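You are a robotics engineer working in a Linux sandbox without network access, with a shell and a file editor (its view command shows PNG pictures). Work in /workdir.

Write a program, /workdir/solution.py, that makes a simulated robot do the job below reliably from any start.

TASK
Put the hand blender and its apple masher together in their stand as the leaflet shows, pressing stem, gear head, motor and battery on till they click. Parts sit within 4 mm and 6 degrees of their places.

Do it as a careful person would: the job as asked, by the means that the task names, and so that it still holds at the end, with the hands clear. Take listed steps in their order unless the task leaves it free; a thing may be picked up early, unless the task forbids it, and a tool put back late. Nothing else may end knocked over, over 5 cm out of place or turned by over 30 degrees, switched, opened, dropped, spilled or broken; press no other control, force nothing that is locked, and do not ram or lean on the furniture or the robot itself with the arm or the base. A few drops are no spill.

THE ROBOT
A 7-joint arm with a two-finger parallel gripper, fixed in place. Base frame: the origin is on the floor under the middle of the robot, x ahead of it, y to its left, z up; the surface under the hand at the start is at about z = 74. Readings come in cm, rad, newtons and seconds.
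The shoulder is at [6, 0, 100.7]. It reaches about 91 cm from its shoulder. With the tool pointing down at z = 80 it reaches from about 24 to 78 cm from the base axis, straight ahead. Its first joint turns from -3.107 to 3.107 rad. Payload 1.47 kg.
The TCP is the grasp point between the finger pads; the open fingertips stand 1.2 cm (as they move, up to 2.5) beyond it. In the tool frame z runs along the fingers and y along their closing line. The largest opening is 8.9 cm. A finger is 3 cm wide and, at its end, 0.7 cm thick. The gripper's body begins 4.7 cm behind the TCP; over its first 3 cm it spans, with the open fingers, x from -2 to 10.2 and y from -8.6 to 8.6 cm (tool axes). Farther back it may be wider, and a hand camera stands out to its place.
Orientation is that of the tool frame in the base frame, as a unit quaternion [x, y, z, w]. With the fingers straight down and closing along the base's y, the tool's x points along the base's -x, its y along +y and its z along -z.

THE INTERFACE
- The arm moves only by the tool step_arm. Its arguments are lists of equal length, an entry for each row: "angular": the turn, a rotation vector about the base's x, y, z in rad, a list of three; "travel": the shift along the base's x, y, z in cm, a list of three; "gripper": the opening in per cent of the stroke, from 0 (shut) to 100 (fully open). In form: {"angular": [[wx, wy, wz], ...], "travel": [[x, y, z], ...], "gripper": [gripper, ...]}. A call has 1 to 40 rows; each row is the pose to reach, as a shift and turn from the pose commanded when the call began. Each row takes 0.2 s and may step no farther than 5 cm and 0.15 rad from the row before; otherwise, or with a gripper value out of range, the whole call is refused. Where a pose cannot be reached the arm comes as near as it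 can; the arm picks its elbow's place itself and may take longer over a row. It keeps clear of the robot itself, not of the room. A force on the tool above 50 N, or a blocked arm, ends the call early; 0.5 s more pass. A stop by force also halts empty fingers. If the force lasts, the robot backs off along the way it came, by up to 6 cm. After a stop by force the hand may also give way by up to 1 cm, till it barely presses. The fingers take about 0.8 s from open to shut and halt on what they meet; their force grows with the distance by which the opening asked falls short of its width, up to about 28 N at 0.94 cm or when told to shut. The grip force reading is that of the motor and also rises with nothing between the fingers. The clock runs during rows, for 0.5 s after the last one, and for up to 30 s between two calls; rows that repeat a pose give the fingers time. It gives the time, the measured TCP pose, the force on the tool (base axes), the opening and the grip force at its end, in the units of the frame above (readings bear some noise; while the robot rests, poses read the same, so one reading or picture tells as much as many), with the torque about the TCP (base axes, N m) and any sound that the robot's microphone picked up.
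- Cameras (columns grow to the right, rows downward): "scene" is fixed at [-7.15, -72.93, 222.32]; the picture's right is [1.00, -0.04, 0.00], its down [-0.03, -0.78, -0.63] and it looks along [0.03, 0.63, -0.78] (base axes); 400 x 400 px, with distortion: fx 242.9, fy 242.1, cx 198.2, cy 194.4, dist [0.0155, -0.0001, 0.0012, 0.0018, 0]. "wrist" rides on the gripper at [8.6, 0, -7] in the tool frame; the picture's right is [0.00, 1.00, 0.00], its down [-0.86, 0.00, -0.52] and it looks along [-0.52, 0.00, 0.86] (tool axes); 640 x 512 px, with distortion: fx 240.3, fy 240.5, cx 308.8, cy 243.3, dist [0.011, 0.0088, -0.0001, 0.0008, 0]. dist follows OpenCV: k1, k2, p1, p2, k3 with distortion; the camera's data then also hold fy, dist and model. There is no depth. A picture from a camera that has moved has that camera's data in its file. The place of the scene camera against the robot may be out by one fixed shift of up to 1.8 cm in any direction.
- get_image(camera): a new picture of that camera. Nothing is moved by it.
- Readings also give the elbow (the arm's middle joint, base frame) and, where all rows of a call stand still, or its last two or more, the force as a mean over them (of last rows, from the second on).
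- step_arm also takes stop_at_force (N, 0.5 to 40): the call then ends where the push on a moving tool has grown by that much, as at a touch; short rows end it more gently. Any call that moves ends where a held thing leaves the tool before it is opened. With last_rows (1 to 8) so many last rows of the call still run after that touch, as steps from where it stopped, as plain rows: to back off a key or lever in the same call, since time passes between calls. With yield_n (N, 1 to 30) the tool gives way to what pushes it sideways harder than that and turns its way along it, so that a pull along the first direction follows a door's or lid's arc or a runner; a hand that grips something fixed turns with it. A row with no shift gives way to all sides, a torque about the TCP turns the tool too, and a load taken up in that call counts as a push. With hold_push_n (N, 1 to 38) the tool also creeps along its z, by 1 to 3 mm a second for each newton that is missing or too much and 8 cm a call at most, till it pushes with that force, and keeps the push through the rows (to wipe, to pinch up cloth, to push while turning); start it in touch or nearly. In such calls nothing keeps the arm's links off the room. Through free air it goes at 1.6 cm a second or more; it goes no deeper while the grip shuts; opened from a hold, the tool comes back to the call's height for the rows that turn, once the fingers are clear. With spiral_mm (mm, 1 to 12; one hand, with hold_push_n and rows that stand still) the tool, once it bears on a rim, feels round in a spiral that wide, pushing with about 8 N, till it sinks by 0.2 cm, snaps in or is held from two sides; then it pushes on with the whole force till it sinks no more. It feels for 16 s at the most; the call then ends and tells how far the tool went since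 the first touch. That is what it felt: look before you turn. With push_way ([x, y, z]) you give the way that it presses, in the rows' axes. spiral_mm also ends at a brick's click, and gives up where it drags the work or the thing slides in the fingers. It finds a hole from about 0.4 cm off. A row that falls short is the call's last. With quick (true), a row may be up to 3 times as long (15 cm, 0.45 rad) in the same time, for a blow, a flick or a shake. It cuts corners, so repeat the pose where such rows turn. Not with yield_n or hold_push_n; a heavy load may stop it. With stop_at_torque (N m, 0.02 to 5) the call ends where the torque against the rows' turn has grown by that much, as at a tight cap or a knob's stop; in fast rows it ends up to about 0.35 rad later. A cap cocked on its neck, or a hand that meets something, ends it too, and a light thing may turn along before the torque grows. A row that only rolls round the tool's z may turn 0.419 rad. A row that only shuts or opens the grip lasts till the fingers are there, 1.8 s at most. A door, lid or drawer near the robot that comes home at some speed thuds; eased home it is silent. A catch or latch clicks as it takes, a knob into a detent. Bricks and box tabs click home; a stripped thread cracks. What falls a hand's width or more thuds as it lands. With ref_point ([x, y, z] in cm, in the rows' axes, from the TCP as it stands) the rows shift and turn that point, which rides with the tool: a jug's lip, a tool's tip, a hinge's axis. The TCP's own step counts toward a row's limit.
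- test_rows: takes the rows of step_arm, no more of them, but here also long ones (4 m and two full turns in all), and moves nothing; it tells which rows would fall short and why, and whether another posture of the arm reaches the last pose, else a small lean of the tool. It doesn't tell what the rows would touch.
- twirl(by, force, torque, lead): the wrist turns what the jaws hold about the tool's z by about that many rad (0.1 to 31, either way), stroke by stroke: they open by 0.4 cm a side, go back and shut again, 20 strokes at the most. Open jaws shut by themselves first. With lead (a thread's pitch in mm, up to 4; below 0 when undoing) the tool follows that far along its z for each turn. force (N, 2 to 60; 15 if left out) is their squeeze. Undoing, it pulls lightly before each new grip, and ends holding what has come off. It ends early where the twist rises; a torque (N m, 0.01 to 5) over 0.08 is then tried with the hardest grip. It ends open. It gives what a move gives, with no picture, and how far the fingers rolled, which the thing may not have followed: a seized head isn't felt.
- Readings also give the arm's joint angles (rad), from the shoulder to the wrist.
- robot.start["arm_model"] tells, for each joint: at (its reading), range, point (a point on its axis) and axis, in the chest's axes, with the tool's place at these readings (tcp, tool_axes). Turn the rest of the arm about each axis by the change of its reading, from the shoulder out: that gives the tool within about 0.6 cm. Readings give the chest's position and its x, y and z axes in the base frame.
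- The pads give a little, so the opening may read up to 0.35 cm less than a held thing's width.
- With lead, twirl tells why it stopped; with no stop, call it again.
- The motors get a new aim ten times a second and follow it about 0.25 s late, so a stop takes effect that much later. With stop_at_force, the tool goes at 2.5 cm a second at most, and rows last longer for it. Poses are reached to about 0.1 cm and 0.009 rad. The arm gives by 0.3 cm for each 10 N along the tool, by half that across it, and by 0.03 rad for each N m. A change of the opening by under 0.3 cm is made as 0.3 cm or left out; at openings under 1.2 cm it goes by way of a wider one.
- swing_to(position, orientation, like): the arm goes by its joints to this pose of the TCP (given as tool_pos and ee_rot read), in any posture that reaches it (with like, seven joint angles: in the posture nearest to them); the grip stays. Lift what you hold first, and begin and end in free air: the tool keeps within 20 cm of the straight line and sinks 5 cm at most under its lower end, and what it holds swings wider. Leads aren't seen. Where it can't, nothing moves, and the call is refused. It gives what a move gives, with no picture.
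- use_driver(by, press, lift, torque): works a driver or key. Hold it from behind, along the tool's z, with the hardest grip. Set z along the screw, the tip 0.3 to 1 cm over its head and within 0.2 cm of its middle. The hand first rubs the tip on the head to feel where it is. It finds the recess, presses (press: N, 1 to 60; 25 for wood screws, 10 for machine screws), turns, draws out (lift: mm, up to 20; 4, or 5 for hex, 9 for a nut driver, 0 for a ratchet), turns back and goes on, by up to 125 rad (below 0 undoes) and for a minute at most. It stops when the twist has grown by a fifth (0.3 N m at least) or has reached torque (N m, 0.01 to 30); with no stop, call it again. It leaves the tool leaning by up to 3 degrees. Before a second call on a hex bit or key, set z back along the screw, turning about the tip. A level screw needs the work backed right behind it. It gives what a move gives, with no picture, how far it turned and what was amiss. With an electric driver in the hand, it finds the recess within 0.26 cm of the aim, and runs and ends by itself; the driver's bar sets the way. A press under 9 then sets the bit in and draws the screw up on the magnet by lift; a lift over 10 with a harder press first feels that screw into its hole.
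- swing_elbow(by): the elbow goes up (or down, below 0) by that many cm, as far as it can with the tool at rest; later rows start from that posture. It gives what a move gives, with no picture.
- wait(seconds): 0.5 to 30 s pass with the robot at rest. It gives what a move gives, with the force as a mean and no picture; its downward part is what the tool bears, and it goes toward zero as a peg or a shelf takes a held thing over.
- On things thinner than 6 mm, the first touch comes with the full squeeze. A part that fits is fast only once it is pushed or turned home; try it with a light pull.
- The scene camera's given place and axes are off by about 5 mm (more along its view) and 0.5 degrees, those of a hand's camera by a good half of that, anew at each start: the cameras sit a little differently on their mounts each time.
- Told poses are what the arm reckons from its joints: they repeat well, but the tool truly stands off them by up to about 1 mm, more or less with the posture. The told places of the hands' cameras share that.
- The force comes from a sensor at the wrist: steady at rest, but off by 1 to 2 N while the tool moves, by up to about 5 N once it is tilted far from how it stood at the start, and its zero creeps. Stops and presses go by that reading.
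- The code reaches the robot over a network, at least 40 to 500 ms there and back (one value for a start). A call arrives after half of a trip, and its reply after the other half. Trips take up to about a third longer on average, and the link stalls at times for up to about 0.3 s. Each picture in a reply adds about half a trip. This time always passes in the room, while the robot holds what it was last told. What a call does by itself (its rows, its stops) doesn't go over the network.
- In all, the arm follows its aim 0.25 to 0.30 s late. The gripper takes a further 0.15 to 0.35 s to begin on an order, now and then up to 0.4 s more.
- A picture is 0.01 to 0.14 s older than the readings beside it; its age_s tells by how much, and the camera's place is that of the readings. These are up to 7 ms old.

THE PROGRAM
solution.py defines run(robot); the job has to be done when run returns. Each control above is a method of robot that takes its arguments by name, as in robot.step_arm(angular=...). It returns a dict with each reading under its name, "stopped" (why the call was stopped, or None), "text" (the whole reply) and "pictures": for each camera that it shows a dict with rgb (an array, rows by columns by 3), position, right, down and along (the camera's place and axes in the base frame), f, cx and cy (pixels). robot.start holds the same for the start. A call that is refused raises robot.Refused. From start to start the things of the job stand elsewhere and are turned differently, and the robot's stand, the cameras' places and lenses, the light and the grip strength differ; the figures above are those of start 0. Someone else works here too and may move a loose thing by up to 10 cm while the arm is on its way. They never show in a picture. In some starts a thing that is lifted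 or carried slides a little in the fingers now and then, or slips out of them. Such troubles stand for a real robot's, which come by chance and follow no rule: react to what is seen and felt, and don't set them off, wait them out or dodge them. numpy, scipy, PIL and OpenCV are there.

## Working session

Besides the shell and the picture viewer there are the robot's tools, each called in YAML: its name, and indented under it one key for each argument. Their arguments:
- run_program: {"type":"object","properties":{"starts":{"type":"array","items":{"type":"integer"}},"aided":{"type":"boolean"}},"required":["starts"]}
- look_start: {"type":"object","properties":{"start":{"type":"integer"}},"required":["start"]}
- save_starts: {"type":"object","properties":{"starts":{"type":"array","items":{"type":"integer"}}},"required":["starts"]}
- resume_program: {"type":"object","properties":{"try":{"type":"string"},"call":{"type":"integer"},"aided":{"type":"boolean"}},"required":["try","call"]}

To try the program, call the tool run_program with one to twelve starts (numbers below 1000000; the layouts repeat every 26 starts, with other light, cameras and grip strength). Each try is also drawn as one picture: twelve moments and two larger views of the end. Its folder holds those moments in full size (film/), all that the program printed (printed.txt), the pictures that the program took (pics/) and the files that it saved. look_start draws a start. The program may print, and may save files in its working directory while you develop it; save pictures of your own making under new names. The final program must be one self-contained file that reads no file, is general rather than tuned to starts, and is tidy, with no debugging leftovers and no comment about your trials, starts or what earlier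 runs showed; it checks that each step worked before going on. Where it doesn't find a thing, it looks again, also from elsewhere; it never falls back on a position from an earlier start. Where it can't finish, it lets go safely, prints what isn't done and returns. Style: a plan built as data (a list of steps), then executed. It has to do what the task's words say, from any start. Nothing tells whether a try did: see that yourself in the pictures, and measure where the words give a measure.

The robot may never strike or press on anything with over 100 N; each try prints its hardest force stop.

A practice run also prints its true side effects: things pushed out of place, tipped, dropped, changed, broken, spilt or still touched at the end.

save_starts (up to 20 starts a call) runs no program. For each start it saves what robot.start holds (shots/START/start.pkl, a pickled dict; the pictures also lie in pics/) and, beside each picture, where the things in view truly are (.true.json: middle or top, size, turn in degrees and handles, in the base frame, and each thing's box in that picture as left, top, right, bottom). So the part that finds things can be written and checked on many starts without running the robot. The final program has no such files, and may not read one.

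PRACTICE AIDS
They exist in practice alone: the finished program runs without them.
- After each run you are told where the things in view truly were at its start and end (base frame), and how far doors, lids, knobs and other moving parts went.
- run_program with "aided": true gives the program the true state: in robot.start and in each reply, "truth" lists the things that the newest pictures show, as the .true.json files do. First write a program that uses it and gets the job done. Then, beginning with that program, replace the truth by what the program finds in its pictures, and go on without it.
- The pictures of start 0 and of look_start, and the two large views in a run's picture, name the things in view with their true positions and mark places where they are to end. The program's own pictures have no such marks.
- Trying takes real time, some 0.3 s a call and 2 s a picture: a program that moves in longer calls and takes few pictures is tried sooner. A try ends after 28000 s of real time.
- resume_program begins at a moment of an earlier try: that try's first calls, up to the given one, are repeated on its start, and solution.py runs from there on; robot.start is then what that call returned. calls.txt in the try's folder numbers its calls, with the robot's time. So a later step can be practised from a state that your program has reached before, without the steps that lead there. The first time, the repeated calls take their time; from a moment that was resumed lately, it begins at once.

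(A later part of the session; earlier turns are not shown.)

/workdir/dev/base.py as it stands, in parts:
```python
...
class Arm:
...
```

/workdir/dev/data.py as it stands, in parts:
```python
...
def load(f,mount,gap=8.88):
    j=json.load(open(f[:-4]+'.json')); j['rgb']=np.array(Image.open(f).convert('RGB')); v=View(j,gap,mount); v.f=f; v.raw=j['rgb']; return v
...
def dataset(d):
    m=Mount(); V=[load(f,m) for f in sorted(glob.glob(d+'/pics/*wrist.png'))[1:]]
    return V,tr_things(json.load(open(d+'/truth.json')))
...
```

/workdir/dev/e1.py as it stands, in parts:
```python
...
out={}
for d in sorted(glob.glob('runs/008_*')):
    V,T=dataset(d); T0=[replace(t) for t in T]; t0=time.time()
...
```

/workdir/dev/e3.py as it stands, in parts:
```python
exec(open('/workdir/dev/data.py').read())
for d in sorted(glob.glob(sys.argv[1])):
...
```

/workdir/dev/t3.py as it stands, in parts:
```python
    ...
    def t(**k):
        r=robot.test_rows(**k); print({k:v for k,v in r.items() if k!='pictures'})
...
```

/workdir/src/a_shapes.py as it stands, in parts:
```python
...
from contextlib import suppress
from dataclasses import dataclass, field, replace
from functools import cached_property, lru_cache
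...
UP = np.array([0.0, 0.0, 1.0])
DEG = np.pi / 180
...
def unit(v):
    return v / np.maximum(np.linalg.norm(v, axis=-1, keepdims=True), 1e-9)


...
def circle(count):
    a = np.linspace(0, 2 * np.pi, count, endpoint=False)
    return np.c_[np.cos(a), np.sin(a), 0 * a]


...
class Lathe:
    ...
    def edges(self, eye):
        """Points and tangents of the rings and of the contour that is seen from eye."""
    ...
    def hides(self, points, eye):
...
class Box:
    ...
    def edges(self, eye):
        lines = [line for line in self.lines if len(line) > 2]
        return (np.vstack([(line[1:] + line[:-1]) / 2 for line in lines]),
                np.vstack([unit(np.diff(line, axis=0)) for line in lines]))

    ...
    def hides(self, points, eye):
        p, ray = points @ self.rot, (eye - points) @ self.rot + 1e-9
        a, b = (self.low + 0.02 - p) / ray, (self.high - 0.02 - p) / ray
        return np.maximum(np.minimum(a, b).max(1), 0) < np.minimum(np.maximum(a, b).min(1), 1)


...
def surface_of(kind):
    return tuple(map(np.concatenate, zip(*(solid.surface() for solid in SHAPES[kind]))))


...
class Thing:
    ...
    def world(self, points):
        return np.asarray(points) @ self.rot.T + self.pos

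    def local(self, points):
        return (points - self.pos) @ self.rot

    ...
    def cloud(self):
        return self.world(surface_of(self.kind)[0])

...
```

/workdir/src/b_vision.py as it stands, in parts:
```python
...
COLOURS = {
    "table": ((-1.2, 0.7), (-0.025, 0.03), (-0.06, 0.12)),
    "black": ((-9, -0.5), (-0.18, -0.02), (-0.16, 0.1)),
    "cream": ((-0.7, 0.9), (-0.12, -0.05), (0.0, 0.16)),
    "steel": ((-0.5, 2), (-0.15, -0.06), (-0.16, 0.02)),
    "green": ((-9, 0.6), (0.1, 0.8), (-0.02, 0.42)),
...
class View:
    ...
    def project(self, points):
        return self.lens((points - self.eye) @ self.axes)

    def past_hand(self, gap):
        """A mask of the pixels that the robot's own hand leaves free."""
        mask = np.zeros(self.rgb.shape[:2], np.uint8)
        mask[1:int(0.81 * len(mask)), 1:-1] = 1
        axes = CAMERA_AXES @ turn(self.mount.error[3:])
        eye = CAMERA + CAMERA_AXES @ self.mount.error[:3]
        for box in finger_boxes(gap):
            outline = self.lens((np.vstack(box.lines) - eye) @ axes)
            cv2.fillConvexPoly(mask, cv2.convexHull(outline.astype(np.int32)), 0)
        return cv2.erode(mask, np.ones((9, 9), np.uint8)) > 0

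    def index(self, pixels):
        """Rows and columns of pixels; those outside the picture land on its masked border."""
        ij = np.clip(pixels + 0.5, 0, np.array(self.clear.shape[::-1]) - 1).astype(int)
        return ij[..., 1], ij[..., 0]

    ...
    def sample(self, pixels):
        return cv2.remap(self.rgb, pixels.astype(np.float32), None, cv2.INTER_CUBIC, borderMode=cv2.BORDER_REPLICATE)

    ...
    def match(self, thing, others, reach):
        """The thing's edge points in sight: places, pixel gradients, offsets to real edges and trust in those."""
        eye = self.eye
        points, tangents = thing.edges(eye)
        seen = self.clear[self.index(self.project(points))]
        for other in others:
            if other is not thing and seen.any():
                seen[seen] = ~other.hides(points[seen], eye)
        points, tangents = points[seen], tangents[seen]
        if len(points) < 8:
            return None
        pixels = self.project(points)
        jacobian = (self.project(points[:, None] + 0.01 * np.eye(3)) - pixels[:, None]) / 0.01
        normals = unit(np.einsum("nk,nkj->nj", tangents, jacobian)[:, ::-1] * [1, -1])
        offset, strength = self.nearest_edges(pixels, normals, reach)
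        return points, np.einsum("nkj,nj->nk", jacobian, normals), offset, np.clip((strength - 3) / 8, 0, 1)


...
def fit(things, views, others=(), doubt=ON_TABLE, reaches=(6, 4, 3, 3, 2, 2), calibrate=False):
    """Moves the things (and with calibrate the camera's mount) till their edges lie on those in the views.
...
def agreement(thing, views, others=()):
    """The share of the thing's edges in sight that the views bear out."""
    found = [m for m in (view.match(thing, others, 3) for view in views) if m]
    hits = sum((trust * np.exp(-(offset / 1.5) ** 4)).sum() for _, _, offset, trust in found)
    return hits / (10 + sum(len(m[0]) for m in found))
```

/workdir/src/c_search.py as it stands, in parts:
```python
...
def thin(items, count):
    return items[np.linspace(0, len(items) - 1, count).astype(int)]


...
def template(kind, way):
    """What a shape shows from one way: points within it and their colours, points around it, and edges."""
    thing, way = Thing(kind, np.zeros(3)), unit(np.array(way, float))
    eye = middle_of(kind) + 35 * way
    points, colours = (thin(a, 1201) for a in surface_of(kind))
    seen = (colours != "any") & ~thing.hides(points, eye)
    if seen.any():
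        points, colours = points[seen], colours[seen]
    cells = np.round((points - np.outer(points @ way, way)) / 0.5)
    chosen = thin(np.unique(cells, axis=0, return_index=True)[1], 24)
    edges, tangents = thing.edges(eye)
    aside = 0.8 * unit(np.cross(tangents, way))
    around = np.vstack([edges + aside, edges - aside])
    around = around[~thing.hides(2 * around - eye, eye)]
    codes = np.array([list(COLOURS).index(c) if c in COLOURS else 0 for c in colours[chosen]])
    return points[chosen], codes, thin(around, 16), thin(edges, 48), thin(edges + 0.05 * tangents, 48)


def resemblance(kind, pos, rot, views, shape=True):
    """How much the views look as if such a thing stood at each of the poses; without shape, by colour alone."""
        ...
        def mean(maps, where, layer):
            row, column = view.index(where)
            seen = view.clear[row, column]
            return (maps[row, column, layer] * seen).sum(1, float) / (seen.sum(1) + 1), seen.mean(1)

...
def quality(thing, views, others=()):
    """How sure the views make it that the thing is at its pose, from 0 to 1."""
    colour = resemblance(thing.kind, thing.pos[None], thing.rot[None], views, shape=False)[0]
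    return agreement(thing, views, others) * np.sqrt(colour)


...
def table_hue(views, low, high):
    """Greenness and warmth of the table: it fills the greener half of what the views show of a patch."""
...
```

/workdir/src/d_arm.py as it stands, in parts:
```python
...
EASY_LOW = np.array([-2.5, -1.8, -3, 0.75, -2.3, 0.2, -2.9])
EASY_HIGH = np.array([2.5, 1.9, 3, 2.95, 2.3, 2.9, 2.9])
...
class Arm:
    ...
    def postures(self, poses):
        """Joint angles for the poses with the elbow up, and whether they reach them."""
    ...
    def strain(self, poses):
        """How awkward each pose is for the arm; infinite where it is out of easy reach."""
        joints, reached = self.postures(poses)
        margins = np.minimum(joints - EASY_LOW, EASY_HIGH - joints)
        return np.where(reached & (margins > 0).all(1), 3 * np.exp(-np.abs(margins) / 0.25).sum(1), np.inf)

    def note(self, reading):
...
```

```bash
cd /workdir && python3 - <<'E'
p='/workdir/src/d_arm.py'; s=open(p).read()
s=s.replace('''        margins = np.minimum(joints - EASY_LOW, EASY_HIGH - joints)
''','''        margins = np.minimum(joints - EASY_LOW, EASY_HIGH - joints)
        margins[np.abs(poses[:, 4]) < 0.06, 5] = np.inf  # a plumb tool passes the straight wrist smoothly
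''')
open(p,'w').write(s)
p='/workdir/src/b_vision.py'; s=open(p).read()
s=s.replace('''    def past_hand(self, gap):''','''    def relative_to(self, frame):
        """The same picture, with the camera's place given in the axes of frame."""
        view = copy(self)
        view.told_eye, view.told_axes = frame.local(self.told_eye), frame.rot.T @ self.told_axes
        return view

    def without(self, thing):
        """The same picture, with the thing masked out."""
        view, mask = copy(self), self.clear.astype(np.uint8)
        for point in thing.cloud():
            radius = 0.5 * self.focal[0] / np.linalg.norm(point - self.told_eye)
            cv2.circle(mask, self.project(point).astype(int).tolist(), int(radius), 0, -1)
        view.clear = mask > 0
        return view

    def sees(self, points, things):
        """Which of the points are in the picture and hidden by none of the things."""
        seen, eye = self.clear[self.index(self.project(points))], self.eye
        for thing in things:
            if seen.any():
                seen[seen] = ~thing.hides(points[seen], eye)
        return seen

    def past_hand(self, gap):''')
s=s.replace('''        eye = self.eye
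        points, tangents = thing.edges(eye)
        seen = self.clear[self.index(self.project(points))]
        for other in others:
            if other is not thing and seen.any():
                seen[seen] = ~other.hides(points[seen], eye)
''','''        points, tangents = thing.edges(self.eye)
        seen = self.sees(points, [other for other in others if other is not thing])
''')
open(p,'w').write(s)
p='/workdir/src/a_shapes.py'; s=open(p).read()
s=s.replace("from dataclasses import","from copy import copy\nfrom dataclasses import")
open(p,'w').write(s)
p='/workdir/src/c_search.py'; s=open(p).read()
s=s.replace('''    colour = resemblance(thing.kind, thing.pos[None], thing.rot[None], views, shape=False)[0]
    return agreement(thing, views, others) * np.sqrt(colour)
''','''    points, colours = (thin(a, 601) for a in surface_of(thing.kind))
    points, codes = thing.world(points[colours != "any"]), colour_codes(colours[colours != "any"])
    likeness = [[0]]
    for view in views:
        seen = view.sees(points, [thing, *others])
        likeness.append(view.likeness[(*view.index(view.project(points[seen])), codes[seen])])
    return agreement(thing, views, others) * np.sqrt(np.concatenate(likeness).mean())


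def colour_codes(colours):
    return np.array([list(COLOURS).index(colour) if colour in COLOURS else 0 for colour in colours])
''')
s=s.replace('''    codes = np.array([list(COLOURS).index(c) if c in COLOURS else 0 for c in colours[chosen]])
    return points[chosen], codes, thin(around, 16), thin(edges, 48), thin(edges + 0.05 * tangents, 48)
''','''    ahead = edges + 0.05 * tangents
    return points[chosen], colour_codes(colours[chosen]), thin(around, 16), thin(edges, 48), thin(ahead, 48)
''')
open(p,'w').write(s)
E
python3 dev/e4.py | sed -n 4,8p
cat > dev/e5.py <<'E'
exec(open('/workdir/dev/data.py').read())
# unwrap the motor band in survey views
rows=[]
for d in sorted(glob.glob('runs/008_*'))[:7]:
    V,T=dataset(d); V[0].mount.table_hue=table_hue(V,(38,-20),(68,28))
    m=[t for t in T if t.kind=='motor'][0]; R=m.rot.copy()
    fit([t for t in T if t.kind not in('rod','leaflet')],V,calibrate=True); m.rot=R
    a=np.arange(-270,90,3)*DEG; z=np.arange(10.4,6.4,-.125)
    A,Z=np.meshgrid(a,z); N=np.dstack([np.cos(A),np.sin(A),0*A]); P=m.world(2.41*N+Z[...,None]*UP)
    row=[]
    for v in V:
        im=np.clip(v.sample(v.project(P))*2,0,255); face=(unit(v.eye-P)*(N@m.rot.T)).sum(2)
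        im[(face<0.1)|~v.clear[v.index(v.project(P))]]=(0,0,120); im[:,0]=255; im[0]=255
        row.append(im)
    rows.append(np.hstack(row))
Image.fromarray(np.vstack(rows).astype('uint8')).resize((1620,336)).save('/tmp/m.png')
E
python3 dev/e5.py
```

```text
32 78
   0 [inf inf inf inf inf inf inf inf inf inf inf inf]
   15 [inf inf inf inf inf inf 3.8 3.3 3.1 3.3 4.2 inf]
   30 [inf inf inf inf inf 3.7 3.  2.6 2.7 3.2 inf inf]
   45 [inf inf inf inf inf 3.6 3.  2.9 3.  inf inf inf]
```

View /tmp/m.png

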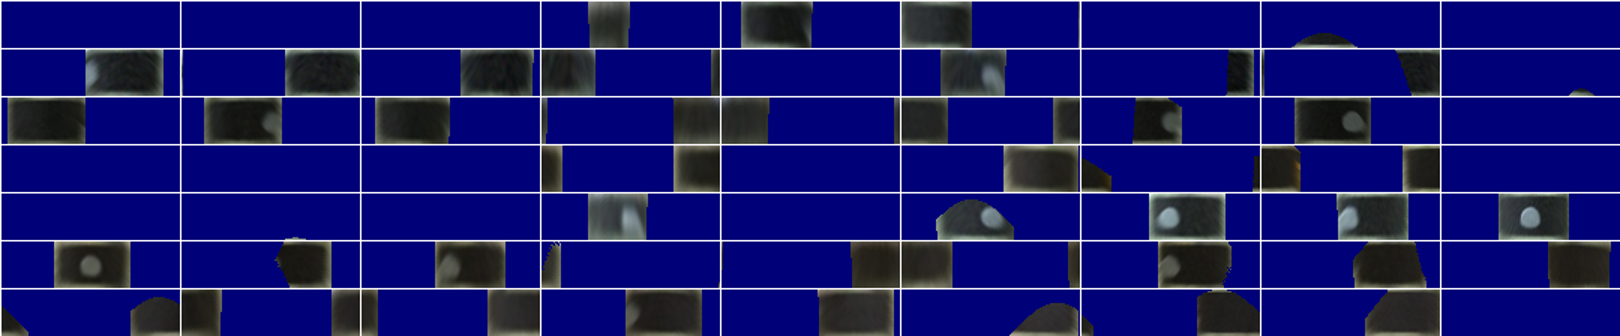

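```bash
cd /workdir && cat > dev/e4.py <<'E'
exec(open('/workdir/dev/data.py').read())
class R: pass
R.start=pickle.load(open(f'/workdir/shots/0/start.pkl','rb')); a=Arm(R)
P=np.array([[x,0,z,0,0] for x in (24,28,32,36,42) for z in (78,93)],float)
q,ok=a.postures(P)
for p,qq,o,s in zip(P,q,ok,a.strain(P)): print(p[[0,2]],qq,o,s)
E
python3 dev/e4.py
```

```text
[24. 78.] [-0.001 -0.748  0.     3.258 -0.     0.632 -0.001] True inf
[24. 93.] [-0.001 -1.157  0.     2.939 -0.     1.359 -0.001] True 3.096311947177748
[28. 78.] [-0.001 -0.472  0.     3.12  -0.     0.494 -0.001] True inf
[28. 93.] [-0.001 -0.932  0.     2.859 -0.     1.214 -0.001] True 2.181667538288557
[32. 78.] [-0.001 -0.289  0.     2.986 -0.     0.445 -0.001] True inf
[32. 93.] [-0.001 -0.734  0.     2.765 -0.     1.11  -0.001] True 1.4746236271215671
[36. 78.] [-0.001 -0.147  0.     2.852 -0.     0.437 -0.001] True 2.0315070694335673
[36. 93.] [-0.001 -0.558  0.     2.659 -0.     1.04  -0.001] True 0.9586906605333972
[42. 78.] [-0.001  0.03   0.     2.647 -0.     0.465 -0.   ] True 0.8943599873526002
[42. 93.] [-0.001 -0.327  0.     2.482 -0.     0.986 -0.   ] True 0.47064165436433014
```

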